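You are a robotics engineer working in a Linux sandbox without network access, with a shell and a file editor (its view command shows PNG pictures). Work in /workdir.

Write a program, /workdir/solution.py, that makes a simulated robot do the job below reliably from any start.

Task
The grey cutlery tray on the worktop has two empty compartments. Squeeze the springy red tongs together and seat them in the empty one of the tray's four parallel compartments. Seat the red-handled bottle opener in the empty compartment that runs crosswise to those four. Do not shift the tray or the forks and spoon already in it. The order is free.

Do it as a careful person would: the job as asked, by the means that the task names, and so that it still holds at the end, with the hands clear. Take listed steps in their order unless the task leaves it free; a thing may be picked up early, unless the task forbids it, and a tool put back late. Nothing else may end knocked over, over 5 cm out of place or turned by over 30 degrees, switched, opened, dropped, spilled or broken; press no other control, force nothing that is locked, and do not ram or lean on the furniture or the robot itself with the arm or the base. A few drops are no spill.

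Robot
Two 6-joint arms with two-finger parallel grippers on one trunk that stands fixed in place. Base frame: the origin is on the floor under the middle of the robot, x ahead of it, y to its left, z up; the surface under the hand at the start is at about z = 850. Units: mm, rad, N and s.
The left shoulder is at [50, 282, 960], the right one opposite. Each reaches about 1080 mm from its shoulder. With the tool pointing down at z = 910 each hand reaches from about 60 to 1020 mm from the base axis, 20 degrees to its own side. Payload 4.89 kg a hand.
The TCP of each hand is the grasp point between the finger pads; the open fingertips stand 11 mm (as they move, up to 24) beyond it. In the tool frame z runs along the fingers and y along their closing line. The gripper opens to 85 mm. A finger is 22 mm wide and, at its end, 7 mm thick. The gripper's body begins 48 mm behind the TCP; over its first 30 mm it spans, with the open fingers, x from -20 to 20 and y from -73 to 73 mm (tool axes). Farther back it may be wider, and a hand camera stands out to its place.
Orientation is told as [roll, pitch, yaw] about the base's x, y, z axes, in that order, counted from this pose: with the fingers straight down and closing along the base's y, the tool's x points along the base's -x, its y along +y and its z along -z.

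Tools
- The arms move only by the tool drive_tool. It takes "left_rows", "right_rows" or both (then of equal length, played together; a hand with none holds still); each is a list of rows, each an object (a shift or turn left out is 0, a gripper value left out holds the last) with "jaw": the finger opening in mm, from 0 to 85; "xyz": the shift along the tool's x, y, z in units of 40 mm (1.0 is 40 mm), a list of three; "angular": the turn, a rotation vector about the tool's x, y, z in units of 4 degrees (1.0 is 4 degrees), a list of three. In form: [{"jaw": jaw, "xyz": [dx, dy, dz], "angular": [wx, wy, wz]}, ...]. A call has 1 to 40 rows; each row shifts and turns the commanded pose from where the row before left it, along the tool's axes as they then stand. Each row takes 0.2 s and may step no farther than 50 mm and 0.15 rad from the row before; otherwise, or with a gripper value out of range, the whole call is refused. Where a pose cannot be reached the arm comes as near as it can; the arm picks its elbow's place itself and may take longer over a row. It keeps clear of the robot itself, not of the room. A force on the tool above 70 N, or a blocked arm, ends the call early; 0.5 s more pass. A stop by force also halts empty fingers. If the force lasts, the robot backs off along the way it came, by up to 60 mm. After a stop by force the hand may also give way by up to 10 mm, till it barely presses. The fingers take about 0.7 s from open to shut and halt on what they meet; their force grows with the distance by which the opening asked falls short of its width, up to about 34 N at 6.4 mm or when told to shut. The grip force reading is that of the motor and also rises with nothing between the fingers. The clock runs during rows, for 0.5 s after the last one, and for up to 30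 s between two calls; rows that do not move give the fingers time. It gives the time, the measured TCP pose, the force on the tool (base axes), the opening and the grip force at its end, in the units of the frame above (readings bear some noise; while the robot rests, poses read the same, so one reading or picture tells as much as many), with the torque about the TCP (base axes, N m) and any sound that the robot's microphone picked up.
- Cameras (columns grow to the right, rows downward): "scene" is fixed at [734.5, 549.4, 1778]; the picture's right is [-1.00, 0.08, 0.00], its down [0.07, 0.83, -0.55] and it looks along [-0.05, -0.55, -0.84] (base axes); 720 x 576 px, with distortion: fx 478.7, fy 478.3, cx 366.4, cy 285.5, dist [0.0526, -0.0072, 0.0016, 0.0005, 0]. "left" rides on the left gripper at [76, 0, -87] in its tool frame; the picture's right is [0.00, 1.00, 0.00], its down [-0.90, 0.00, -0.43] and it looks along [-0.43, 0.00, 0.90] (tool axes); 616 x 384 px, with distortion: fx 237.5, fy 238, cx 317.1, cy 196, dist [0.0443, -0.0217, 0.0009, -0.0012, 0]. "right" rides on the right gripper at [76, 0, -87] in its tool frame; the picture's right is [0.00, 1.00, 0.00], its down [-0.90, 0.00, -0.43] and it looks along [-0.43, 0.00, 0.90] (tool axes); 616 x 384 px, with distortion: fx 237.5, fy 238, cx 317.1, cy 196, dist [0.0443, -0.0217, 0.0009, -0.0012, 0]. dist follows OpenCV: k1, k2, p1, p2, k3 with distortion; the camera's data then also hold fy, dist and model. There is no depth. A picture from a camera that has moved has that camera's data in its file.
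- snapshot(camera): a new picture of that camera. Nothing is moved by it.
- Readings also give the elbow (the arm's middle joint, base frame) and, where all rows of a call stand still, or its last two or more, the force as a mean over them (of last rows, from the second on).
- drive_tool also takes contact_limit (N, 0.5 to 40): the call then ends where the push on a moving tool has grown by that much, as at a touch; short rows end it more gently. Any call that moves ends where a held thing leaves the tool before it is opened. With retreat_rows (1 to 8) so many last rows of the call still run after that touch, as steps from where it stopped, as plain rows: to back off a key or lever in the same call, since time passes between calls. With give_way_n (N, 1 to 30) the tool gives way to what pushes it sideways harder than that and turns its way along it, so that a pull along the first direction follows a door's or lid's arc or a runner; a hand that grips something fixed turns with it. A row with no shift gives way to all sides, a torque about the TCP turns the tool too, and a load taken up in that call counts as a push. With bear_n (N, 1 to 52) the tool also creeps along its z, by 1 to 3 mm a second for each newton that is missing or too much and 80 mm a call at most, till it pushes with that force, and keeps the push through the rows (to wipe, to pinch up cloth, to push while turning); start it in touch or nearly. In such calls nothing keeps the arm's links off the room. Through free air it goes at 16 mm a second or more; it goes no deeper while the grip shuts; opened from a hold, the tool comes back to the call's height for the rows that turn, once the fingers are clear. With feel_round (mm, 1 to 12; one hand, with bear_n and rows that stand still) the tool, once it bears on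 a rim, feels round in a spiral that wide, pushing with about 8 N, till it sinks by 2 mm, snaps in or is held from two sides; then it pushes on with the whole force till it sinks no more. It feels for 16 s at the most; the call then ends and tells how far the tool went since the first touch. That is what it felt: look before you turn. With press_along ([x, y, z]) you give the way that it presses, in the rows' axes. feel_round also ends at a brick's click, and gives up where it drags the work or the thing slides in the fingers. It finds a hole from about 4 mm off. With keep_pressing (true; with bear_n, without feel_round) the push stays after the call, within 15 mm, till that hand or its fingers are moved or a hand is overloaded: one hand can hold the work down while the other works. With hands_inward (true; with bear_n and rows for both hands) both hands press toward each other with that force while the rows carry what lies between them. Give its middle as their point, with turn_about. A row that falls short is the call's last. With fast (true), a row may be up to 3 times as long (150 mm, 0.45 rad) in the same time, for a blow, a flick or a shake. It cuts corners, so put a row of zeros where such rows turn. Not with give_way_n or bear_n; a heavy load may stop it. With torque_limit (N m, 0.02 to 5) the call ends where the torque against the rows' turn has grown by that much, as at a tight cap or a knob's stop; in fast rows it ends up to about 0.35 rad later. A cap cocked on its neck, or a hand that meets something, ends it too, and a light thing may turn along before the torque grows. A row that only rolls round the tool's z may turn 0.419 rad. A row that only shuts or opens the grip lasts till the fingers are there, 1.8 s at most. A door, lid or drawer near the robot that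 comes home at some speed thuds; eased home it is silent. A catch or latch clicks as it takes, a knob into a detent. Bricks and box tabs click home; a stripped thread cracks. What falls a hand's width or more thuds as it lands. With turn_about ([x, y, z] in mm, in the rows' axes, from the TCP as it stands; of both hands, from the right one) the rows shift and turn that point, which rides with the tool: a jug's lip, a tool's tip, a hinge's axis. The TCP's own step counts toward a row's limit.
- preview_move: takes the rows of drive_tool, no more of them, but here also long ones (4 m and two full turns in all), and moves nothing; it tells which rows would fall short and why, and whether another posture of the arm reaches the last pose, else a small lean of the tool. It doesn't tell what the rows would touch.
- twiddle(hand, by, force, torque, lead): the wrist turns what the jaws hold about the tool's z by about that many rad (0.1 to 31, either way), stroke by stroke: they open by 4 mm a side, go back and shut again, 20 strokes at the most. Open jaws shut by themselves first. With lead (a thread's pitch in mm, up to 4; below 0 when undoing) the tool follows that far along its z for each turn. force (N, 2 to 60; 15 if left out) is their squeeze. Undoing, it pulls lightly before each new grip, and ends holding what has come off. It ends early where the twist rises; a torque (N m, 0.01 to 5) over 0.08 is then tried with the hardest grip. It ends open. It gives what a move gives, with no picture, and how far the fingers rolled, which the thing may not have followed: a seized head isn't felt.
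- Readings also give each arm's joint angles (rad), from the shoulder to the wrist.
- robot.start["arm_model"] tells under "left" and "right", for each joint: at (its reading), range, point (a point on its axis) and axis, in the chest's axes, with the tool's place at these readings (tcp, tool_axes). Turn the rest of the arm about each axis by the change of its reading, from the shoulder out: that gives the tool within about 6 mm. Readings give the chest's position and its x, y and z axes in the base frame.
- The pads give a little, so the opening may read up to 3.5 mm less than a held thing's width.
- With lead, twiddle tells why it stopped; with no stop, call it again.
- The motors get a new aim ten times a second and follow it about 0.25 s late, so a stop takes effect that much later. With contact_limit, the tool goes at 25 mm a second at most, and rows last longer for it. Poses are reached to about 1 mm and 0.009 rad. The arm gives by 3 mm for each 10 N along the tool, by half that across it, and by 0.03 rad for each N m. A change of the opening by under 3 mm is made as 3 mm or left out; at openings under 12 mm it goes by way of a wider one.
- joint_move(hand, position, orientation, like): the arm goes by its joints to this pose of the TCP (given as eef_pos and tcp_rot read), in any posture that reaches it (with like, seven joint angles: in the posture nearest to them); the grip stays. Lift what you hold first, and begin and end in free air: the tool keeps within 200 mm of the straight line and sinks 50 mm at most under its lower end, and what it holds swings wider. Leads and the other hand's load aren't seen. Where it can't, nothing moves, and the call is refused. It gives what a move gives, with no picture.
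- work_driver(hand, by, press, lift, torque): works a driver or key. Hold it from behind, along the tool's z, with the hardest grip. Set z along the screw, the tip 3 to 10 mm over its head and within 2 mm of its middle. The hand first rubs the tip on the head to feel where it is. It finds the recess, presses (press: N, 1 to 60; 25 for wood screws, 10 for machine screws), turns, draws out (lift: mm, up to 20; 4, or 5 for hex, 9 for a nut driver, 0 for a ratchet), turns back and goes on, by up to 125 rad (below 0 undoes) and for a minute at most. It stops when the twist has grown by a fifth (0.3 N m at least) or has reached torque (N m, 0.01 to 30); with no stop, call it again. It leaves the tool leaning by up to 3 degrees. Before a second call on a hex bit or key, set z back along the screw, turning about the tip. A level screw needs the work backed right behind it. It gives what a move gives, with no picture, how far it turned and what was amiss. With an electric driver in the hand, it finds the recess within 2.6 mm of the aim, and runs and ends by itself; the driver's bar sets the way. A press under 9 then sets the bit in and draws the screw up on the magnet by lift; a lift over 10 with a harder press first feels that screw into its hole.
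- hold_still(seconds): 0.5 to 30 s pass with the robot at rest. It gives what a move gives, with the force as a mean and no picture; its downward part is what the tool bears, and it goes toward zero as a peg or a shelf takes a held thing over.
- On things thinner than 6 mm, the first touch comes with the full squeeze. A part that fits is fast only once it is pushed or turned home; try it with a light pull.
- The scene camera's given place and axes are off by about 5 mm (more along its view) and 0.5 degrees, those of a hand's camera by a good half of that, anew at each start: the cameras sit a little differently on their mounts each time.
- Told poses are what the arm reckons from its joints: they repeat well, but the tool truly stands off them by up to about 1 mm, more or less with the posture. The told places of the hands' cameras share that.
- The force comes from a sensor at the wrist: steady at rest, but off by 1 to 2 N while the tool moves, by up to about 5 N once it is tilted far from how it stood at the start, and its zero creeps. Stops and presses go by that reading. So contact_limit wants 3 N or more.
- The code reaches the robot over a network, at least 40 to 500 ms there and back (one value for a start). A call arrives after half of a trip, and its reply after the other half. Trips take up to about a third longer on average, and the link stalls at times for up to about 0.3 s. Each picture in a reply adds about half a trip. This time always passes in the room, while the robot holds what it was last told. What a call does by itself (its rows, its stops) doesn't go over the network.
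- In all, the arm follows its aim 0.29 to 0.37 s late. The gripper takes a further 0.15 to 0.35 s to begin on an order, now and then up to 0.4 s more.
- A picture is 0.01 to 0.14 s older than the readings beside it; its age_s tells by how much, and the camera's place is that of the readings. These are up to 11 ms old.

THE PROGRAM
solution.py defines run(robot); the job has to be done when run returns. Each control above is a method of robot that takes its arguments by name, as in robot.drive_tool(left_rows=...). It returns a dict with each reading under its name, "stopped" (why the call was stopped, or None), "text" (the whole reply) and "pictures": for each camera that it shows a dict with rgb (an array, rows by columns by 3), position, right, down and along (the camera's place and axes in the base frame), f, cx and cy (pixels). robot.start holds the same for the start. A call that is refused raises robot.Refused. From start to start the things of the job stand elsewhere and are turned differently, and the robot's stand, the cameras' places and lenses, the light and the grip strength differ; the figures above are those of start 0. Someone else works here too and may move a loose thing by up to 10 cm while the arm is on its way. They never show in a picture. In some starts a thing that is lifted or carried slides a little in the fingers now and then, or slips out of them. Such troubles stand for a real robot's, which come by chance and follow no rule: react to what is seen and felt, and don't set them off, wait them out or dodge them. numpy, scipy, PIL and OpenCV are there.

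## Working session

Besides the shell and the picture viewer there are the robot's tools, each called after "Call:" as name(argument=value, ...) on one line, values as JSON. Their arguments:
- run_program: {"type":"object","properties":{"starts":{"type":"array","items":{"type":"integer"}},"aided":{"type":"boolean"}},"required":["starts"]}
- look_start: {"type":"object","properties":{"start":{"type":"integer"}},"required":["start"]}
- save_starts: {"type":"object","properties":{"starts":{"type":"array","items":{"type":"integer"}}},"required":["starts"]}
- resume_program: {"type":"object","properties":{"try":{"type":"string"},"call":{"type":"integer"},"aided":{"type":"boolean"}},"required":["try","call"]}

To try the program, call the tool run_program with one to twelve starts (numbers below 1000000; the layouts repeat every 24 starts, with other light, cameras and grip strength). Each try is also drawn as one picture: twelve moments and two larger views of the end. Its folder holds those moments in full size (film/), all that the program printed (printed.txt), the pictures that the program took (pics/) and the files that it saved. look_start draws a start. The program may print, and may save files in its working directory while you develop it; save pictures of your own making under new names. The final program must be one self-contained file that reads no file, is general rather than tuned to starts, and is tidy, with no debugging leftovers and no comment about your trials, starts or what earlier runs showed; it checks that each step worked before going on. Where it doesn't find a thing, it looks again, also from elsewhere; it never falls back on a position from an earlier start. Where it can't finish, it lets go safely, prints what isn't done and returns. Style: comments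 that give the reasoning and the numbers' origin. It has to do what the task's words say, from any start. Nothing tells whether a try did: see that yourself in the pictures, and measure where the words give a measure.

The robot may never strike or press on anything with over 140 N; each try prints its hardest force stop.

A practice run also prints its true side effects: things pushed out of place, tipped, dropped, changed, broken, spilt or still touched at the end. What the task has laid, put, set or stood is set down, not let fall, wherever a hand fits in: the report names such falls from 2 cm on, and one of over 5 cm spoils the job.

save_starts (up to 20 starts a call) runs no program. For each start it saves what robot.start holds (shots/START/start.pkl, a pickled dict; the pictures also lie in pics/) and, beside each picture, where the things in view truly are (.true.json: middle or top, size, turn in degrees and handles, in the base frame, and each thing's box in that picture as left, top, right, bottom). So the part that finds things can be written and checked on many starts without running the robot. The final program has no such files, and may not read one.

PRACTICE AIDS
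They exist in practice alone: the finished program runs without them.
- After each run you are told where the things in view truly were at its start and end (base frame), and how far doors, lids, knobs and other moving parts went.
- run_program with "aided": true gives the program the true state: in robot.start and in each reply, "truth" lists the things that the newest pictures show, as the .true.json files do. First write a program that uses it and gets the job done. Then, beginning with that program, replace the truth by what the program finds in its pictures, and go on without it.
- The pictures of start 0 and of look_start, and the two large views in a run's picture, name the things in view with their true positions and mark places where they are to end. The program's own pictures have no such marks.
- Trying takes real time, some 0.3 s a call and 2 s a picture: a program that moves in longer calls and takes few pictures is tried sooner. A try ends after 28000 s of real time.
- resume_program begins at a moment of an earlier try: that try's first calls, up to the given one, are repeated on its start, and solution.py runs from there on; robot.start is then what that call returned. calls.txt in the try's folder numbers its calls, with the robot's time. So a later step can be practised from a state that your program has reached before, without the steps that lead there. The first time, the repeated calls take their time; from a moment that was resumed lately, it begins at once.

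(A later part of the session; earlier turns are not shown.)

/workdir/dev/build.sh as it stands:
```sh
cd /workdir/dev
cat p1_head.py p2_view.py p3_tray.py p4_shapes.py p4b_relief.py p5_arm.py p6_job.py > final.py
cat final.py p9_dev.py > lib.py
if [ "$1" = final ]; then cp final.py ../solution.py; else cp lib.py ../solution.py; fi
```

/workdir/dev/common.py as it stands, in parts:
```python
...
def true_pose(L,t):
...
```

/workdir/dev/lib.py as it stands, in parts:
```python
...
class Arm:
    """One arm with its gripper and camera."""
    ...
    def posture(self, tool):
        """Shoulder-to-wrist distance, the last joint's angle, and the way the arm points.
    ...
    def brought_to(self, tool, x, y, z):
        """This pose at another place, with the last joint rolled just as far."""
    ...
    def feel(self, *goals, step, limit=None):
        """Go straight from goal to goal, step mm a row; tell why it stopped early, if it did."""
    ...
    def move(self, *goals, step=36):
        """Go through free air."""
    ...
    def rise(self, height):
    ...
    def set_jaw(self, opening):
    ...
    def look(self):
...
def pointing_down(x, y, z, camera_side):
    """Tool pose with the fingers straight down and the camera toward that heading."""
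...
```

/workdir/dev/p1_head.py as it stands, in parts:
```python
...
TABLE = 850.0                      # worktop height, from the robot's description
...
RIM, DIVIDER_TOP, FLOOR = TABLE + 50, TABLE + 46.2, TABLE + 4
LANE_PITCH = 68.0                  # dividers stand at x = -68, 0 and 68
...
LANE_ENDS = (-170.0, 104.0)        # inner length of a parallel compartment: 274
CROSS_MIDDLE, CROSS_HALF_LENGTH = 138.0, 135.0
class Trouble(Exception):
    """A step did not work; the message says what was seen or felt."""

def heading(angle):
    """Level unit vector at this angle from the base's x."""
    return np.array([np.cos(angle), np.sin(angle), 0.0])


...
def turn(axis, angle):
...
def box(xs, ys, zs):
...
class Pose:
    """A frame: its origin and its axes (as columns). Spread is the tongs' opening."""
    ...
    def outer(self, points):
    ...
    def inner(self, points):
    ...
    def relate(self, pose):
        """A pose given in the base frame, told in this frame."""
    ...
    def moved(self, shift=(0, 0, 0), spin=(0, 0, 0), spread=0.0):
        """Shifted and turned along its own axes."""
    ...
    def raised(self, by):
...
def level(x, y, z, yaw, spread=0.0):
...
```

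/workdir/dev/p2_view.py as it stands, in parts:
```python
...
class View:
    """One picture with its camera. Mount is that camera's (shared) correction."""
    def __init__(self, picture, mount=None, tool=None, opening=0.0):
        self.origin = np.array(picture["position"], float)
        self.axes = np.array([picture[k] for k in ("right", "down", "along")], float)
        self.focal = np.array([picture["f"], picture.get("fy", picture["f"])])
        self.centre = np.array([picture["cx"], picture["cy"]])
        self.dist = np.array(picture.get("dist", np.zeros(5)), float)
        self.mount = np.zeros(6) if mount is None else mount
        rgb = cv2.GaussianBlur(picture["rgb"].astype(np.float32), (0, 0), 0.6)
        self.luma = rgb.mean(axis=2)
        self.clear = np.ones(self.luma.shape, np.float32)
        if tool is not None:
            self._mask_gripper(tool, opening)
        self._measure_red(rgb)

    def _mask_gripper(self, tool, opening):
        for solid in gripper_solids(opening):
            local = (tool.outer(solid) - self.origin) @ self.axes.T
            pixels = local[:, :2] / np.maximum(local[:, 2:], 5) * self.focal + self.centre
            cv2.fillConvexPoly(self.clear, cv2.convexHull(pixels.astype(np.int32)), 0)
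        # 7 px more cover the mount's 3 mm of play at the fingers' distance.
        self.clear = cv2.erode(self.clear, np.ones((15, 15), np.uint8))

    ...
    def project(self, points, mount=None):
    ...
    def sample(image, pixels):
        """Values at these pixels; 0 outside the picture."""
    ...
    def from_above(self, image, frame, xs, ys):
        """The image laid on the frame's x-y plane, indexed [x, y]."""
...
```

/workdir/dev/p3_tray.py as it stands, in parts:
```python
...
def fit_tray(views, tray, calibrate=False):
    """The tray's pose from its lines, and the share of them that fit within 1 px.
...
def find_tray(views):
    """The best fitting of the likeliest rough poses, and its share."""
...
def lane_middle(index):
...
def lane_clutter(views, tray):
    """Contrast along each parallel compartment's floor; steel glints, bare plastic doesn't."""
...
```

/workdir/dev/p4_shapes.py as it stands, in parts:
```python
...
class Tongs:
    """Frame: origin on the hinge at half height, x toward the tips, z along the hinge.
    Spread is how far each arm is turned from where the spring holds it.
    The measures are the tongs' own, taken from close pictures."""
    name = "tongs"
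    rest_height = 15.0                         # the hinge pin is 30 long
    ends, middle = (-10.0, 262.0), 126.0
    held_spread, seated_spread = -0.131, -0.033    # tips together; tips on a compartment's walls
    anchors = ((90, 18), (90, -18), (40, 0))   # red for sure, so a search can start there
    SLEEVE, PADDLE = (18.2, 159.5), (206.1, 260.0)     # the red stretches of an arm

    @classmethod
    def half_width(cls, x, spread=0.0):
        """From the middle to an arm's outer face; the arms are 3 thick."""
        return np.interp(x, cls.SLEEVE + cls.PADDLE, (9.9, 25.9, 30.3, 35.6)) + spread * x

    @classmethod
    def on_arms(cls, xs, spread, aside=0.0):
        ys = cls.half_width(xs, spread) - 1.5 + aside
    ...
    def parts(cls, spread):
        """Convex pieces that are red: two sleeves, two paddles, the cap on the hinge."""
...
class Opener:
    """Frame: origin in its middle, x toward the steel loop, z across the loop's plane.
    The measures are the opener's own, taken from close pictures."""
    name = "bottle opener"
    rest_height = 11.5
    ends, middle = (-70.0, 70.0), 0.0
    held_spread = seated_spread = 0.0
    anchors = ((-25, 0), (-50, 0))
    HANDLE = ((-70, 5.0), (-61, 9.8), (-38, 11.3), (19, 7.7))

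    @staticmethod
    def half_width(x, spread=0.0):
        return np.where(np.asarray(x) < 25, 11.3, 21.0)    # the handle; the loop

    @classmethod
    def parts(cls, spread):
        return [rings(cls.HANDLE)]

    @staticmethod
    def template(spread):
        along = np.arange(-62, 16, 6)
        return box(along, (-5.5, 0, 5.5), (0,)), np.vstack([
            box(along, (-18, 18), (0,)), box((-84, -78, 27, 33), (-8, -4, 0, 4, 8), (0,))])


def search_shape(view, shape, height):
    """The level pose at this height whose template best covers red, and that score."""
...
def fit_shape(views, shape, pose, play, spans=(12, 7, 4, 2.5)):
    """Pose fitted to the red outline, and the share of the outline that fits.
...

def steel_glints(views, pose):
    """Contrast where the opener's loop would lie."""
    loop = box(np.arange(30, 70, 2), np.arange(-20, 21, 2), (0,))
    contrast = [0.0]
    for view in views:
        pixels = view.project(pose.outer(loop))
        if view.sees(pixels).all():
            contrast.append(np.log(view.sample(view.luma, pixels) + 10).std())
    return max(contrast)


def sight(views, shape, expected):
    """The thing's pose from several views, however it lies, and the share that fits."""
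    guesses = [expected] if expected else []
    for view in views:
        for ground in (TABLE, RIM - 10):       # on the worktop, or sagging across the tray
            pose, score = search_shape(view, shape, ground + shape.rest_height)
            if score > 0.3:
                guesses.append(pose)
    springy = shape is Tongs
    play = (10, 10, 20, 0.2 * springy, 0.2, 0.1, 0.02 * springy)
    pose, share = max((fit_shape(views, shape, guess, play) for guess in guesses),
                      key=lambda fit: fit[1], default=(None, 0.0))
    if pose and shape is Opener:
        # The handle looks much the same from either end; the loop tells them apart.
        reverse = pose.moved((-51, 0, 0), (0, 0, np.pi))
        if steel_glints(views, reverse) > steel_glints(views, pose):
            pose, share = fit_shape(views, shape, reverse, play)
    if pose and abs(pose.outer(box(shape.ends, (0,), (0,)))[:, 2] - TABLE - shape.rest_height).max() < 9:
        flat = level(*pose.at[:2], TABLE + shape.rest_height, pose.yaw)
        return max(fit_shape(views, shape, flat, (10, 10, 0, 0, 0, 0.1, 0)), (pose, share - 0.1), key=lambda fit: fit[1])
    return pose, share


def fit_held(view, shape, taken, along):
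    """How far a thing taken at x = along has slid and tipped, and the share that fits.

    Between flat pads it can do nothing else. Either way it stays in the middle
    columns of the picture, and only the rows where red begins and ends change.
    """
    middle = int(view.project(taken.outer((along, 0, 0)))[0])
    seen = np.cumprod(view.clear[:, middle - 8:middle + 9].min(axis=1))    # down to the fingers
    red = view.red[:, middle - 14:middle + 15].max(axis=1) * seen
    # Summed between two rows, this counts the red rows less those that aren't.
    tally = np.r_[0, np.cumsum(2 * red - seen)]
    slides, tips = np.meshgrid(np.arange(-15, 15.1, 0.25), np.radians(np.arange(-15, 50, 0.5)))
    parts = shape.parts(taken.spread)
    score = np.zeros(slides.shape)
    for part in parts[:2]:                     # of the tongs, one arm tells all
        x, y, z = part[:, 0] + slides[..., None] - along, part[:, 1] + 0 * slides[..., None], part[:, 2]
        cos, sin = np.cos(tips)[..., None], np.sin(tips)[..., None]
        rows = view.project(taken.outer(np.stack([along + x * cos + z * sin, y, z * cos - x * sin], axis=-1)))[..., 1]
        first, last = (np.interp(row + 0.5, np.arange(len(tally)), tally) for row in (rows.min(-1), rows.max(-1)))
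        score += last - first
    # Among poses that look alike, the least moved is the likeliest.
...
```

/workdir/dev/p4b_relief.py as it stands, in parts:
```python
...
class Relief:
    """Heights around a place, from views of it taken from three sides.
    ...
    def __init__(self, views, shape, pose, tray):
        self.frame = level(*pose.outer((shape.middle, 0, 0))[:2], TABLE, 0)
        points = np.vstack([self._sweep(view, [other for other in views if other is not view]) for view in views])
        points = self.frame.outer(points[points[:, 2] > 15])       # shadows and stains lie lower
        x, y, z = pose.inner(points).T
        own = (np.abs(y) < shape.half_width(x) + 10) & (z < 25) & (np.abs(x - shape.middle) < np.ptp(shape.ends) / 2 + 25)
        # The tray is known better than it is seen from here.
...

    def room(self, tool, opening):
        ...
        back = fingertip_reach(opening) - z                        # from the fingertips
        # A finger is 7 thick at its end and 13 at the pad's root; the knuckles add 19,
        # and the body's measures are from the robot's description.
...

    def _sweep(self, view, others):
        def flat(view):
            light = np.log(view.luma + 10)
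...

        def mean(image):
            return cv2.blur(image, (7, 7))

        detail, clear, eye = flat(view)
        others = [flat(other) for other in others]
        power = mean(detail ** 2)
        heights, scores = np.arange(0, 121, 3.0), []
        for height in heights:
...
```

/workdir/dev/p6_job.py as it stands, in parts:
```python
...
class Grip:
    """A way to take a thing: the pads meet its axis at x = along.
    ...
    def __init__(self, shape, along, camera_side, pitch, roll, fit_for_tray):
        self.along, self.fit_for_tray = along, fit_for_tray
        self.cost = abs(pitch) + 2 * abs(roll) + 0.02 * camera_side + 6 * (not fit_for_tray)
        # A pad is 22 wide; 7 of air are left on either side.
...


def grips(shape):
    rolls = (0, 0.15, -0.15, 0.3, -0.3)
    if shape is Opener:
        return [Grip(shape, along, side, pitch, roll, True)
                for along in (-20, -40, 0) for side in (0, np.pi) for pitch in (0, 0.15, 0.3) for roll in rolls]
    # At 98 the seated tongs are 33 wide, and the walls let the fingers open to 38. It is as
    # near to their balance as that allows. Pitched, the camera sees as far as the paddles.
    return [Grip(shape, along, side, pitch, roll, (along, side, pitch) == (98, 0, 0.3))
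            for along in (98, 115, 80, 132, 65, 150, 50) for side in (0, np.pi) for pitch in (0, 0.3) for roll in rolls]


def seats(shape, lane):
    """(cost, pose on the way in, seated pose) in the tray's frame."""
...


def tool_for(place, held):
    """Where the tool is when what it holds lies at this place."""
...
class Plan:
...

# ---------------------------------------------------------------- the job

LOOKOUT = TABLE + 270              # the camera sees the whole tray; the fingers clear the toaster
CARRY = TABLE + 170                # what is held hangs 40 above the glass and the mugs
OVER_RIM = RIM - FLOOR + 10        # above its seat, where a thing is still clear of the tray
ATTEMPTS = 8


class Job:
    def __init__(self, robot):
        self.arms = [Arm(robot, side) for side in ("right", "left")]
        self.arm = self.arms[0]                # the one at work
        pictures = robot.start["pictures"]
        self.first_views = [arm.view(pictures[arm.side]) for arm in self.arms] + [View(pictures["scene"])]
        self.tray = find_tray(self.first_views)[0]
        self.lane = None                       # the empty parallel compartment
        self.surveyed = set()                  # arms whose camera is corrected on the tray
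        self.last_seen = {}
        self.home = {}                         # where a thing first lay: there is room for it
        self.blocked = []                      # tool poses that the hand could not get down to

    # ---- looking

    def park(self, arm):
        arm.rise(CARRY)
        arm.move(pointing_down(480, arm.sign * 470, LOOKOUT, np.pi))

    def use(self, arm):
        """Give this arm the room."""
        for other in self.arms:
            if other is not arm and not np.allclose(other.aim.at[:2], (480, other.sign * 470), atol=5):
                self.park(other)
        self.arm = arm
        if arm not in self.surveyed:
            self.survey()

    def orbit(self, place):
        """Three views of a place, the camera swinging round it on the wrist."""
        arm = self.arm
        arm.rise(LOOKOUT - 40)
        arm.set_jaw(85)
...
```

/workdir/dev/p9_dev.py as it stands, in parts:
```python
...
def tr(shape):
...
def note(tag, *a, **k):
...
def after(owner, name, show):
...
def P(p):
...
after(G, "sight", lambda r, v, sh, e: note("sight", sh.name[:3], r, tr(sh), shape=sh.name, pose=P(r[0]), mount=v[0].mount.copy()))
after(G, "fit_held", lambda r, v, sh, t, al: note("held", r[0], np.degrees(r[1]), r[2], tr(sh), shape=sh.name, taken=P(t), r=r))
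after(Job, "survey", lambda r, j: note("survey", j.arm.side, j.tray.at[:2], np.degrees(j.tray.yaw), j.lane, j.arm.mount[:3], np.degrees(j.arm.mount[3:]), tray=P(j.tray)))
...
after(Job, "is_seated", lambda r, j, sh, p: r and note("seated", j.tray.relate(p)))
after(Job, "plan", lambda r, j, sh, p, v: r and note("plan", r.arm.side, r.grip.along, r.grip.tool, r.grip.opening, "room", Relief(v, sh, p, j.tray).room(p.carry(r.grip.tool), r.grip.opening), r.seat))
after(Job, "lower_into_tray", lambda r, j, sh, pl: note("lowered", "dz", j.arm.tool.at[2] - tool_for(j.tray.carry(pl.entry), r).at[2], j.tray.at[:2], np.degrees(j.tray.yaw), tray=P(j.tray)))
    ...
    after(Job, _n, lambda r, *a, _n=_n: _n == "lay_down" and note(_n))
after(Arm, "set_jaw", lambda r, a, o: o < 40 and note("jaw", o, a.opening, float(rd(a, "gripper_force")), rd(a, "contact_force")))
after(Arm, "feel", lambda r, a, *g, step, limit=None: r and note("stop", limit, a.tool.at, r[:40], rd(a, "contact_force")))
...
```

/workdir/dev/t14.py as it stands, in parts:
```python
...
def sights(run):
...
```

View /workdir/dev/m0.png

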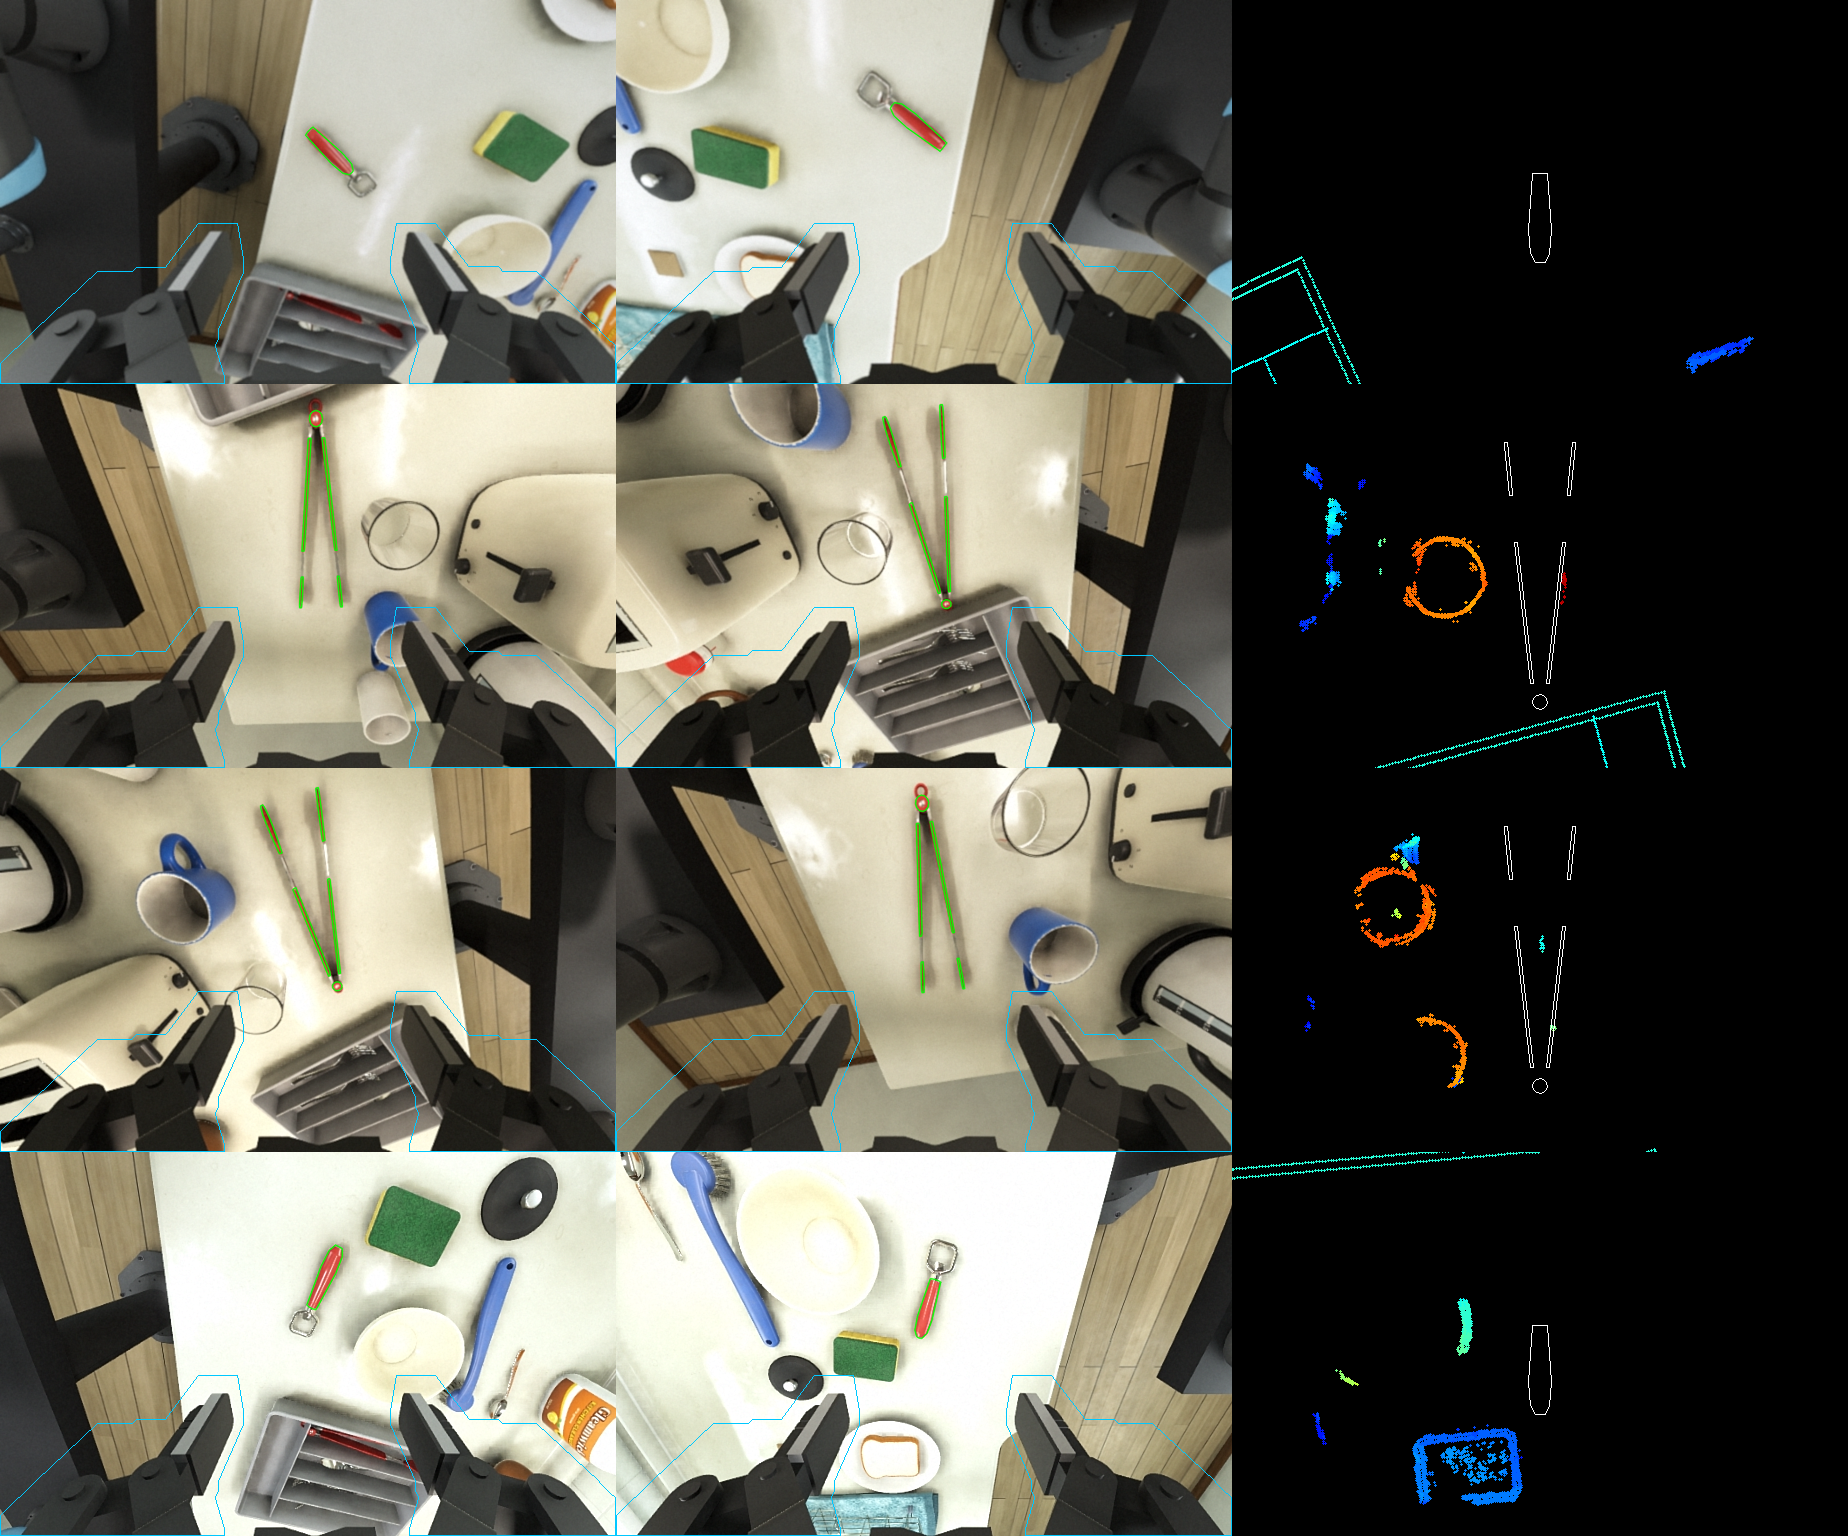

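```bash
cd /workdir/dev; python3 - <<'E'
def sub(f,a,b,cnt=1):
    s=open(f).read();assert a in s,(f,a);open(f,'w').write(s.replace(a,b,cnt))
def cut(f,a,b,new):
    s=open(f).read();i=s.index(a);j=s.index(b,i) if b else len(s);open(f,'w').write(s[:i]+new+s[j:])
sub('p2_view.py',"local = (tool.outer(solid) - self.origin) @ self.axes.T","local = (tool.outer(solid) - self.eye()) @ self.axes.T")
sub('p2_view.py',"""        self.clear = np.ones(""","""        light = np.log(self.luma + 10)
        self.detail = light - cv2.GaussianBlur(light, (0, 0), 3)
        self.clear = np.ones(""")
f='p4_shapes.py'
sub(f,"    ends, middle = (-10.0, 262.0), 126.0\n","    ends, middle = (-10.0, 262.0), 126.0\n    # Where they are best held. Their balance lies farther out, but here the seated tongs\n    # are 33 wide, and a compartment's walls let the fingers open to no more than 38.\n    waist = 98.0\n")
sub(f,"    ends, middle = (-70.0, 70.0), 0.0\n","    ends, middle = (-70.0, 70.0), 0.0\n    waist = -10.0                              # on the handle, near the balance\n")
cut(f,'def steel_glints','def fit_held','''def steel_glints(views, pose):
    """Fine contrast all over the place where the opener's loop would lie."""
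    loop = pose.outer(box(np.arange(30, 70, 2), np.arange(-20, 21, 2), (0,)))
    return np.mean([np.median(np.abs(view.sample(view.detail * view.clear, view.project(loop)))) for view in views])


def sight(views, shape, expected):
    """The thing's pose from several views, however it lies, and the share that fits."""
    guesses = [expected] if expected else []
    for view in views:
        for ground in (TABLE, RIM - 10):       # on the worktop, or sagging across the tray
            pose, score = search_shape(view, shape, ground + shape.rest_height)
            if score > 0.3:
                guesses.append(pose)
    if not guesses:
        return None, 0.0
    springy = shape is Tongs
    play = (10, 10, 20, 0.2 * springy, 0.2, 0.1, 0.02 * springy)
    pose, share = max((fit_shape(views, shape, guess, play) for guess in guesses), key=lambda fit: fit[1])
    if shape is Opener:
        # The handle looks much the same from either end; the loop tells them apart.
        reverse = pose.moved((-51, 0, 0), (0, 0, np.pi))
        if steel_glints(views, reverse) > steel_glints(views, pose):
            pose, share = fit_shape(views, shape, reverse, play)
    # Pictures tell height less well than the worktop does, if that is what it lies on.
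    flat = level(*pose.at[:2], TABLE + shape.rest_height, pose.yaw)
    if np.abs(flat.inner(pose.outer(box((shape.waist, shape.middle), (0,), (0,))))[:, 2]).max() < 9:
        flat, flat_share = fit_shape(views, shape, flat, (10, 10, 0, 0, 0, 0.1, 0))
        if flat_share > share - 0.15:
            return flat, flat_share
    return pose, share


''')
cut(f,'def fit_held',None,'''def fit_held_tongs(view, taken, along):
    """How far tongs taken at x = along have slid and tipped, and the share that fits.

    Between flat pads they can do nothing else. Either way they stay in the middle
    columns of the picture, and only the rows where red begins and ends change.
    """
    middle = int(view.project(taken.outer((along, 0, 0)))[0])
    seen = np.cumprod(view.clear[:, middle - 14:middle + 15].min(axis=1))      # down to the fingers
    red = view.red[:, middle - 14:middle + 15].max(axis=1) * seen
    # Between two rows, this rises by the red rows less those that aren't.
    tally = np.r_[0, np.cumsum(2 * red - seen)]
    slides, tips = np.meshgrid(np.arange(-15, 15.1, 0.25), np.radians(np.arange(-15, 50, 0.5)))
    cos, sin = np.cos(tips)[..., None], np.sin(tips)[..., None]
    score = 0
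    for part in Tongs.parts(taken.spread)[:2]:                                 # one arm tells all
        x, y, z = np.broadcast_arrays(part[:, 0] + slides[..., None] - along, part[:, 1], part[:, 2])
        rows = view.project(taken.outer(np.stack([along + x * cos + z * sin, y, z * cos - x * sin], axis=-1)))[..., 1]
        first, last = (np.interp(row + 0.5, np.arange(len(tally)), tally) for row in (rows.min(-1), rows.max(-1)))
        score = score + last - first
    # Among poses that look alike, the least moved is the likeliest.
    best = np.argmax(score - (slides / 8) ** 2 - (tips / 0.15) ** 2)
    return slides.flat[best], tips.flat[best], score.flat[best] / max(red.sum(), 40)


''')
f='p4b_relief.py'
sub(f,"(shape.middle, 0, 0))[:2], TABLE, 0)","(shape.waist, 0, 0))[:2], TABLE, 0)")
sub(f,"""        x, y, z = pose.inner(points).T
        own = (np.abs(y) < shape.half_width(x) + 10) & (z < 25) & (np.abs(x - shape.middle) < np.ptp(shape.ends) / 2 + 25)""",
"""        x, y, _ = pose.inner(points).T
        own = (np.abs(y) < shape.half_width(x) + 10) & (np.abs(x - shape.middle) < np.ptp(shape.ends) / 2 + 20)""")
cut(f,"        def flat(view):","        def mean","""        def flat(view, image):
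            return view.from_above(image, self.frame, self.SPAN, self.SPAN)

""")
sub(f,"""        detail, clear, eye = flat(view)
        others = [flat(other) for other in others]
""","""        # Red is left out: one arm of the tongs is too easily taken for the other.
        clear = flat(view, view.clear * (cv2.dilate(view.red, np.ones((7, 7), np.uint8)) < 0.5))
        detail, eye = flat(view, view.detail), self.frame.inner(view.eye())
        others = [(flat(other, other.detail), flat(other, other.clear), self.frame.inner(other.eye()))
                  for other in others]
""")

f='p6_job.py'
sub(f,"self.cost = abs(pitch) + 2 * abs(roll) + 0.02 * camera_side + 6 * (not fit_for_tray)",
 "self.cost = abs(along - shape.waist) / 40 + abs(pitch) + 2 * abs(roll) + camera_side / 50 + 5 * (not fit_for_tray)")
cut(f,"    if shape is Opener:\n        return [Grip","def seats","""    if shape is Opener:
        return [Grip(shape, shape.waist + shift, side, pitch, roll, True)
                for shift in (0, -15, -30, 10) for side in (0, np.pi) for pitch in (0, 0.15, 0.3) for roll in rolls]
    # Pitched by 0.3, the camera sees as far as the paddles, and so how the tongs are held.
    return [Grip(shape, shape.waist + shift, side, pitch, roll, (shift, side, pitch) == (0, 0, 0.3))
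            for shift in range(-51, 52, 17) for side in (0, np.pi) for pitch in (0, 0.3) for roll in rolls]


""")
cut(f,"# ---------------------------------------------------------------- the job",None,'''# ---------------------------------------------------------------- the job

LOOKOUT = TABLE + 270              # the camera sees the whole tray; the fingers clear the toaster
CARRY = TABLE + 170                # what is held hangs 40 above the glass and the mugs
OVER_RIM = RIM - FLOOR + 10        # above its seat, where a thing is still clear of the tray
PARK = (480, 470)                  # to the arm's own side, out of the other's way
ATTEMPTS = 10


class Job:
    def __init__(self, robot):
        self.arms = [Arm(robot, side) for side in ("right", "left")]
        self.arm = self.arms[0]                # the one at work
        pictures = robot.start["pictures"]
        self.first_views = [arm.view(pictures[arm.side]) for arm in self.arms] + [View(pictures["scene"])]
        self.tray = find_tray(self.first_views)[0]
        self.lane = None                       # the empty parallel compartment
        self.surveyed = set()                  # arms whose camera is corrected on the tray
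        self.last_seen = {}
        self.home = {}                         # where a thing first lay: there is room for it
        self.set_down = set()                  # things that the hand has set down in the tray
        self.failed = []                       # tool poses from which nothing was taken

    # ---- looking

    def park(self, arm):
        place = pointing_down(PARK[0], arm.sign * PARK[1], LOOKOUT, np.pi)
        if np.linalg.norm(arm.aim.at - place.at) > 5:
            arm.rise(LOOKOUT - 40)
            arm.move(place)

    def use(self, arm):
        """Give this arm the room, and see that its camera is corrected."""
        for other in self.arms:
            if other is not arm:
                self.park(other)
        self.arm = arm
        if arm not in self.surveyed:
            self.survey()

    def orbit(self, place):
        """Three views of a place, the camera swinging round it on the wrist."""
        arm = self.arm
        arm.rise(LOOKOUT - 40)
        arm.set_jaw(85)
        centre = pointing_down(min(place[0], 850), place[1], LOOKOUT, 0)       # short of the wall's things
        centre = Pose(centre.at, turn("z", -arm.posture(centre)[1]) @ centre.axes)
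        views = []
        for swing in np.array([1.5, 0, -1.5]) * np.copysign(1, arm.posture(arm.aim)[1]):
            arm.move(Pose(centre.at, turn("z", swing) @ centre.axes))
            views.append(arm.look())
        return views

    def survey(self):
        """Find the tray and its empty compartment, and correct the camera on it."""
        for place in (self.tray.at, (600, 0), (600, 250), (600, -250)):
            self.arm.mount[:] = 0
            views = self.orbit(place)
            tray, share = find_tray(views)
            if share > 0.2 and np.linalg.norm(tray.at[:2] - place[:2]) > 60:
                views = self.orbit(tray.at)
                tray, share = find_tray(views)
            tray, share = fit_tray(views, tray, calibrate=True)
            # Bare plastic gives about 0.01, cutlery 0.1 or more.
            clutter = np.nan_to_num(lane_clutter(views, tray), nan=1)
            if share > 0.6 and (self.lane is not None or clutter.min() < 0.06):
                self.tray = tray
                self.lane = int(clutter.argmin()) if self.lane is None else self.lane
                self.surveyed.add(self.arm)
                return
        raise NotFound("no tray with an empty compartment is to be seen")

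    def likely_places(self, shape):
        if shape in self.last_seen:
            yield self.last_seen[shape].outer((shape.waist, 0, 0))
        pose, score = max((search_shape(view, shape, TABLE + shape.rest_height) for view in self.first_views),
                          key=lambda find: find[1])
        if score > 0.3:
            yield pose.outer((shape.waist, 0, 0))
        for aside in (0, -300, 300, -550, 550):                # along the worktop, views overlapping
            yield self.tray.at + (-100, aside, 0)

    def inspect(self, shape, place):
        def effort(arm):
            return arm.posture(pointing_down(*place[:2], LOOKOUT, 0))[0] - 120 * (arm is self.arm)

        self.use(min(self.arms, key=effort))
        views = self.orbit(place)
        return views, *sight(views, shape, self.last_seen.get(shape))

    def find(self, shape):
        """The thing's pose, and views that have it in their middle."""
        for place in self.likely_places(shape):
            views, pose, share = self.inspect(shape, place)
            if share > 0.4:
                waist = pose.outer((shape.waist, 0, 0))
                if share < 0.6 or np.linalg.norm(waist[:2] - place[:2]) > 45:
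                    views, pose, share = self.inspect(shape, waist)
            if share > 0.6:
                self.last_seen[shape] = pose
                self.home.setdefault(shape, level(*pose.at[:2], TABLE + shape.rest_height, pose.yaw))
                return pose, views
        raise NotFound(f"no {shape.name} to be seen on the worktop")

    def is_seated(self, shape, pose):
        ends = np.array(shape.ends)
        corners = np.vstack([np.c_[ends, side * shape.half_width(ends, pose.spread), 0 * ends] for side in (-1, 1)])
        x, y, z = self.tray.inner(pose.outer(corners)).T
        if shape is Tongs:
            across, along, half_length = x - lane_middle(self.lane), y - np.mean(LANE_ENDS), np.ptp(LANE_ENDS) / 2
        else:
            across, along, half_length = y - CROSS_MIDDLE, x, CROSS_HALF_LENGTH
        # The slack is for the pictures; an end that rests on a wall lies about 40 higher.
        return (np.abs(across).max() < LANE_PITCH / 2 + 10 and np.abs(along).max() < half_length + 10
                and z.max() < FLOOR + shape.rest_height + 22)

    # ---- choosing

    def best_seat(self, arm, shape, held, roll):
        """Cost, entry and seat for a thing held so, the last joint being rolled so now."""
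        options = [(8.0, None, None)]
        for cost, entry, seat in seats(shape, self.lane):
            stretches, rolls, _ = zip(*(arm.posture(tool_for(self.tray.carry(pose), held).raised(OVER_RIM))
                                        for pose in (entry, seat)))
            if max(stretches) < arm.STRETCH - 3 and np.abs(rolls).max() < arm.ROLL - 0.03 and np.ptp(rolls) < 1:
                options.append((cost + max(max(stretches) - 760, 0) / 300 + abs(rolls[0] - roll) / 30, entry, seat))
        return min(options, key=lambda option: option[0])

    def plan(self, shape, pose, views, least_room):
        """The best arm, grip and seat for a thing that lies so, or None."""
        relief = Relief(views, shape, pose, self.tray)
        at_home = np.linalg.norm(self.home[shape].at - pose.at) < 15
        options = []
        for grip in grips(shape):
            tool = pose.carry(grip.tool)
            room = relief.room(tool, grip.opening)
            if room < least_room or tool.axes[2, 2] > -0.75:   # the hand leans by 40 degrees at most
                continue
            # 10 of room cover what the pictures may be off by. What failed is not tried again soon.
            cost = grip.cost + max(10 - room, 0) ** 2 / 12
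            cost += sum(8 * np.exp(-np.linalg.norm(tool.outer((0, 0, -60)) - other.outer((0, 0, -60))) / 15)
                        for other in self.failed)
            for arm in self.arms:
                stretch, roll, _ = arm.posture(tool.raised(40))
                if stretch > arm.STRETCH:
                    continue
                seat_cost, entry, seat = (self.best_seat(arm, shape, grip.held, roll) if grip.fit_for_tray
                                          else (0.0, None, None))
                strain = 3 * max(abs(roll) - arm.ROLL, 0) + max(-arm.sign * tool.at[1], 0) / 400
                if seat or not at_home:
                    options.append((cost + seat_cost + strain, Plan(arm, grip, entry, seat)))
        return min(options, key=lambda option: option[0], default=(0, None))[1]

    # ---- handling

    def confirm(self, shape, pose):
        """The thing's pose from near by; someone may have moved it meanwhile."""
        seen, share = fit_shape([self.arm.look()], shape, pose, (5, 5, 0, 0, 0, 0.05, 0))
        ends = box(shape.ends, (0,), (0,))
        if share < 0.5 or np.abs(seen.outer(ends) - pose.outer(ends)).max() > 10:
            raise Trouble(f"the {shape.name} no longer lay where seen")
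        return seen

    def pick(self, shape, pose, grip):
        arm = self.arm
        tool = pose.carry(grip.tool)
        ready = tool.moved((0, 0, -100))       # the fingertips are still above the glass and the mugs
        arm.set_jaw(grip.opening)
        arm.move(ready.raised(LOOKOUT - 30 - ready.at[2]), ready)
        try:
            pose = self.confirm(shape, pose)
            tool = pose.carry(grip.tool)
            arm.feel(tool.moved((0, 0, -90)), tool, step=4, limit=5)
            if np.linalg.norm(arm.tool.at - tool.at) > 5:
                raise Trouble(f"something was in the way to the {shape.name}")
            self.confirm(shape, pose)
            arm.set_jaw(0)
            if not arm.holding or arm.opening > 28:            # the opener's handle is 23 thick
                raise Trouble(f"the fingers did not shut on the {shape.name}")
        except Trouble:
            self.failed.append(tool)
            arm.set_jaw(grip.opening)
            arm.move(ready, step=10)
            raise

    def check_hold(self, shape, grip):
        """The thing in the tool's frame as a floor will level it (None if that can't be
        seen), and how far its lower end sags till then."""
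        if not self.arm.holding:
            raise Trouble(f"the {shape.name} slipped out")
        if shape is Opener:
            return grip.held, 40.0             # it has room to spare, tipped by 30 degrees or not
        slide, tip, share = fit_held_tongs(self.arm.look(), self.arm.tool.carry(grip.held), grip.along)
        if share < 0.7:
            return None, 70.0
        return grip.held.moved((slide, 0, 0)), max((end - grip.along) * np.sin(tip) for end in shape.ends)

    def carry(self, shape, grip, place):
        """Bring the thing above a place."""
        arm = self.arm
        goal = tool_for(place, grip.held)
        # Toaster and kettle stand at the back, so it is turned and carried along the front.
        front, aside = self.tray.at[0] - 90, arm.aim.at[1]
        arm.rise(CARRY)
        height = CARRY + self.check_hold(shape, grip)[1] * (shape is Tongs)
        arm.move(arm.aim.raised(height - arm.aim.at[2]), arm.brought_to(arm.aim, front, aside, height),
                 arm.brought_to(goal, front, aside, height))
        height = CARRY + self.check_hold(shape, grip)[1] * (shape is Tongs)
        arm.move(arm.brought_to(goal, front, aside, height), arm.brought_to(goal, front, goal.at[1], height),
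                 goal.raised(height - goal.at[2]))

    def lower_into_tray(self, shape, plan):
        """Feel the way down to the compartment's floor; tell how the thing is held."""
        arm = self.arm

        def aim(entry):
            held, sag = self.check_hold(shape, plan.grip)
            if held is None:
                raise Trouble(f"could not see how the {shape.name} lay in the fingers")
            return held, tool_for(entry, held), OVER_RIM + sag

        for shift in (0, 2, -2, 4):
            entry = self.tray.carry(plan.entry).moved((shift, 0, 0))
            _, down, above = aim(entry)
            arm.move(down.raised(above + 15), step=20)
            held, down, above = aim(entry)
            # The floor levels a sagging thing with about 3 N; a wall pushes back harder.
            arm.feel(down.raised(above + 10), down.raised(OVER_RIM), down.raised(-4), step=2.5, limit=6)
            # Caught on a wall with either end, it stops the hand at least 15 too high.
            if arm.holding and arm.tool.at[2] < down.at[2] + 12:
                return held
            arm.move(down.raised(above + 30), step=10)
        raise Trouble(f"the {shape.name} kept catching on the tray")

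    def put_in_tray(self, shape, plan):
        arm, springy = self.arm, shape is Tongs
        # With the tongs the hand goes 40 farther first, so that the far rim is in sight.
        self.carry(shape, plan.grip, self.tray.carry(plan.entry).moved((40 * springy, 0, 0)))
        # Seen from the very posture that sets the thing in, the arm's own error drops out.
        tray, share = fit_tray([arm.look()], self.tray)
        if share < 0.5:
            self.surveyed.clear()
            raise Trouble("the tray was no longer where seen")
        self.tray = tray
        held = self.lower_into_tray(shape, plan)
        seat = self.tray.carry(plan.seat)
        if springy:
            # Straightened 4 off the floor, so as not to drag the tray.
            down, lifted = tool_for(seat, held), arm.aim.raised(4)
            arm.move(lifted, down.raised(lifted.at[2] - down.at[2]), step=2.5)
            arm.feel(down.raised(-4), step=1, limit=3)
        # The tongs' arms follow the pads until the walls hold them, and may still rub.
        # Toward the hinge they are narrower, so the fingers leave that way.
        arm.set_jaw(36 if springy else 29)
        away = replace(arm.aim, at=arm.aim.at - 25 * springy * seat.axes[:, 0]).raised(4)
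        arm.move(away, away.raised(50), step=5)
        self.last_seen[shape] = seat
        self.set_down.add(shape)

    def lay_down(self, shape, grip):
        """Put what is held back where it first lay, or failing that on what is below."""
        arm, home = self.arm, self.home[shape]

        def strain(place):
            stretch, roll, _ = arm.posture(tool_for(place, grip.held))
            return max(stretch - arm.STRETCH, 0) + 100 * max(abs(roll) - arm.ROLL, 0)

        place = min((home, home.moved((2 * shape.middle, 0, 0), (0, 0, np.pi))), key=strain)
        with suppress(Trouble):
            self.carry(shape, grip, place)
        if arm.holding:
            arm.feel(arm.aim.raised(tool_for(place, grip.held).at[2] - 4 - arm.aim.at[2]), step=4, limit=7)
            arm.set_jaw(grip.opening)

    def deliver(self, shape, plan):
        """Take what is held to its seat, or else back to the worktop."""
        self.set_down.discard(shape)
        try:
            if plan.seat:
                self.put_in_tray(shape, plan)
        finally:
            if self.arm.holding:
                self.lay_down(shape, plan.grip)
            if shape not in self.set_down:     # laid down or slipped out, it is below the hand
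                self.last_seen[shape] = self.arm.tool.carry(plan.grip.held)

    def seat(self, shape):
        """Work on a thing until it is seen seated; tell whether it is."""
        for attempts_left in range(ATTEMPTS, -1, -1):
            try:
                pose, views = self.find(shape)
                seated = self.is_seated(shape, pose)
                if seated and shape in self.set_down or not attempts_left:
                    return seated
                # What has fallen into its place is taken again and set down, if the fingers fit in.
                plan = self.plan(shape, pose, views, least_room=0 if seated else -np.inf)
                if plan is None:
                    return seated
                self.use(plan.arm)
                self.pick(shape, pose, plan.grip)
                self.deliver(shape, plan)
            except NotFound as trouble:
                print(f"Giving up: {trouble}.")
                break
            except Trouble as trouble:
                print(f"Looking again: {trouble}.")
        return False


def run(robot):
    job = Job(robot)
    # The tongs are looked at once more at the end, as the opener's turn may have upset them.
    seated = {shape.name: job.seat(shape) for shape in (Tongs, Opener, Tongs)}
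    for arm in job.arms:
        with suppress(Trouble):
            job.park(arm)
    for name, done in seated.items():
        print(f"{name}: {'seated' if done else 'NOT seated'}")
''')
sub('p1_head.py','''def heading(''','''class NotFound(Trouble):
    """Something was looked for everywhere, in vain."""


def heading(''')
f='p9_dev.py'
sub(f,'''after(G, "fit_held", lambda r, v, sh, t, al: note("held", r[0], np.degrees(r[1]), r[2], tr(sh), shape=sh.name, taken=P(t), r=r))''','''after(G, "fit_held_tongs", lambda r, v, t, al: note("held", r[0], np.degrees(r[1]), r[2], tr(Tongs), taken=P(t), r=r))
after(G, "fit_tray", lambda r, v, t, calibrate=False: (calibrate or len(v) == 1) and note("tray", r[0].at[:2], np.degrees(r[0].yaw), r[1]))''')
sub(f,"lambda r, j, sh, p, v: r and","lambda r, j, sh, p, v, least_room: r and")
sub(f,'after(Arm, "set_jaw", lambda r, a, o: o < 40','after(Arm, "set_jaw", lambda r, a, o: o < 37')
E
sh build.sh; cat > t15.py <<'E'
from t14 import *
for run in sys.argv[1:]:
    for n,views,sh,pose,tray,T in sights(run):
        t=time.time();p,share=L.sight(views,sh,None);tt=T[sh.name];tp=true_pose(L,tt)
        o=f"{run} {n} {sh.name[:3]} {share:.2f} {tp.relate(p).at} {np.degrees(tp.relate(p).yaw):.0f} tilt {np.degrees(np.arccos(p.axes[2,2])):.0f}/{tt['tilt']} {time.time()-t:.1f}s"
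        if sh is L.Opener:o+=f" glints {L.steel_glints(views,p):.3f} {L.steel_glints(views,p.moved((-51,0,0),(0,0,np.pi))):.3f}"
        r=L.Relief(views,sh,p,tray);g=[g for g in L.grips(sh) if g.fit_for_tray][0]
        print(o,f"room {r.room(p.carry(g.tool),g.opening):.0f}")
        if n>125:break
E
python3 t15.py 017_start0 017_start5 017_start11
```

```text
017_start0 14 ton 0.99 [-0.03 -0.63  0.  ] 1 tilt 0/0 3.5s room 17
017_start0 42 ton 0.95 [0.75 1.3  5.36] 3 tilt 4/0 3.8s room -6
017_start0 56 bot 0.98 [-1.14  0.8  -0.5 ] -1 tilt 0/0 2.7s glints 0.076 0.001 room 60
017_start0 62 bot 0.99 [-1.28  0.64 -0.5 ] -1 tilt 0/0 2.9s glints 0.068 0.001 room 57
017_start0 76 bot 1.00 [-1.26  0.35 -0.5 ] -1 tilt 0/0 3.0s glints 0.054 0.007 room 37
017_start0 82 bot 1.00 [-1.18  0.54 -0.5 ] -0 tilt 0/0 2.9s glints 0.062 0.007 room 17
017_start0 101 bot 0.99 [-2.07  0.52 -0.5 ] -0 tilt 0/0 3.5s glints 0.070 0.001 room 59
017_start0 120 bot 0.98 [-1.66  0.2  -0.5 ] -0 tilt 0/0 3.2s glints 0.065 0.001 room 59
017_start0 139 bot 0.98 [-2.07  0.37 -0.5 ] -1 tilt 0/0 3.2s glints 0.065 0.001 room 58
017_start5 14 ton 0.99 [-0.73  1.52  0.  ] -0 tilt 0/0 3.7s room 79
017_start5 43 ton 0.97 [0.53 2.01 6.22] 2 tilt 1/0 4.0s room -7
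017_start5 57 bot 0.98 [-1.78 -1.04 -0.5 ] -0 tilt 0/0 2.7s glints 0.052 0.002 room 68
017_start5 63 bot 1.00 [-1.96 -0.98 -0.5 ] -0 tilt 0/0 3.2s glints 0.047 0.002 room 68
017_start5 78 bot 0.99 [-2.16 -0.65  0.5 ] 0 tilt 0/18 2.9s glints 0.048 0.002 room 67
017_start5 97 bot 1.00 [-1.13  0.76  4.5 ] -1 tilt 0/161 2.4s glints 0.052 0.017 room 121
017_start5 103 bot 1.00 [-1.05  0.67  4.5 ] -1 tilt 0/161 2.2s glints 0.045 0.011 room 120
017_start5 114 bot 1.00 [-1.1   0.81  4.5 ] -1 tilt nan/161 2.3s glints 0.047 0.011 room 121
017_start5 125 bot 1.00 [-0.97  0.77  4.5 ] -1 tilt 0/161 2.3s glints 0.047 0.011 room 116
017_start5 136 bot 0.99 [-0.92  0.74  4.5 ] -1 tilt 0/161 2.6s glints 0.049 0.011 room 119
017_start11 14 ton 0.99 [-1.51  0.51  0.  ] 0 tilt 0/0 4.2s room 2
017_start11 28 ton 0.99 [-1.31  2.    0.  ] -0 tilt 0/0 4.3s room 3
017_start11 34 ton 0.99 [-1.17  1.8   0.  ] -0 tilt 0/0 4.5s room 4
017_start11 52 ton 0.99 [-1.32  1.27  0.  ] -0 tilt 0/0 4.0s room 3
017_start11 81 ton 0.97 [-0.39  2.96  5.87] 2 tilt 2/0 4.5s room -7
017_start11 95 bot 0.95 [-2.01  0.35 -0.5 ] -1 tilt nan/0 2.6s glints 0.049 0.003 room 99
017_start11 101 bot 1.00 [-2.24  0.08 -0.5 ] -1 tilt 0/0 3.2s glints 0.047 0.003 room 99
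017_start11 127 bot 0.99 [-2.21 -0.16 -4.5 ] -0 tilt 0/0 3.1s glints 0.066 0.019 room -16/workdir/dev/t15.py:5: RuntimeWarning: invalid value encountered in arccos
  o=f"{run} {n} {sh.name[:3]} {share:.2f} {tp.relate(p).at} {np.degrees(tp.relate(p).yaw):.0f} tilt {np.degrees(np.arccos(p.axes[2,2])):.0f}/{tt['tilt']} {time.time()-t:.1f}s"
```

```bash
cd /workdir/dev; python3 - <<'E'
s=open('p4b_relief.py').read()
i=s.index("        # A finger is 7 thick");j=s.index("    def _sweep")
s=s[:i]+'''        # A finger is 7 thick at its end and 13 at the pad's root; the knuckles stand out
        # 20 more. The linkage is 40 deep, and the round base begins 69 behind the TCP.
        half_y = opening / 2 + np.interp(back, (0, 35, 46, 70), (7, 13, 32, 36))
        half_x = np.interp(back, (35, 50), (11, 20))
        to_fingers = np.max([np.abs(x) - half_x, np.abs(y) - half_y, -back], axis=0)
        to_base = np.maximum(np.hypot(x, y) - 42, z + 69)
        return min(to_fingers.min(), to_base.min())

'''+s[j:]
open('p4b_relief.py','w').write(s)
E
sh build.sh; python3 t15.py 017_start11 2>/dev/null | head -4; python3 t14.py 017_start0:14
```

```text
017_start11 14 ton 0.99 [-1.51  0.51  0.  ] 0 tilt 0/0 4.4s room 10
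017_start11 28 ton 0.99 [-1.31  2.    0.  ] -0 tilt 0/0 4.1s room 3
017_start11 34 ton 0.99 [-1.17  1.8   0.  ] -0 tilt 0/0 4.3s room 2
017_start11 52 ton 0.99 [-1.32  1.27  0.  ] -0 tilt 0/0 4.1s room 11
```

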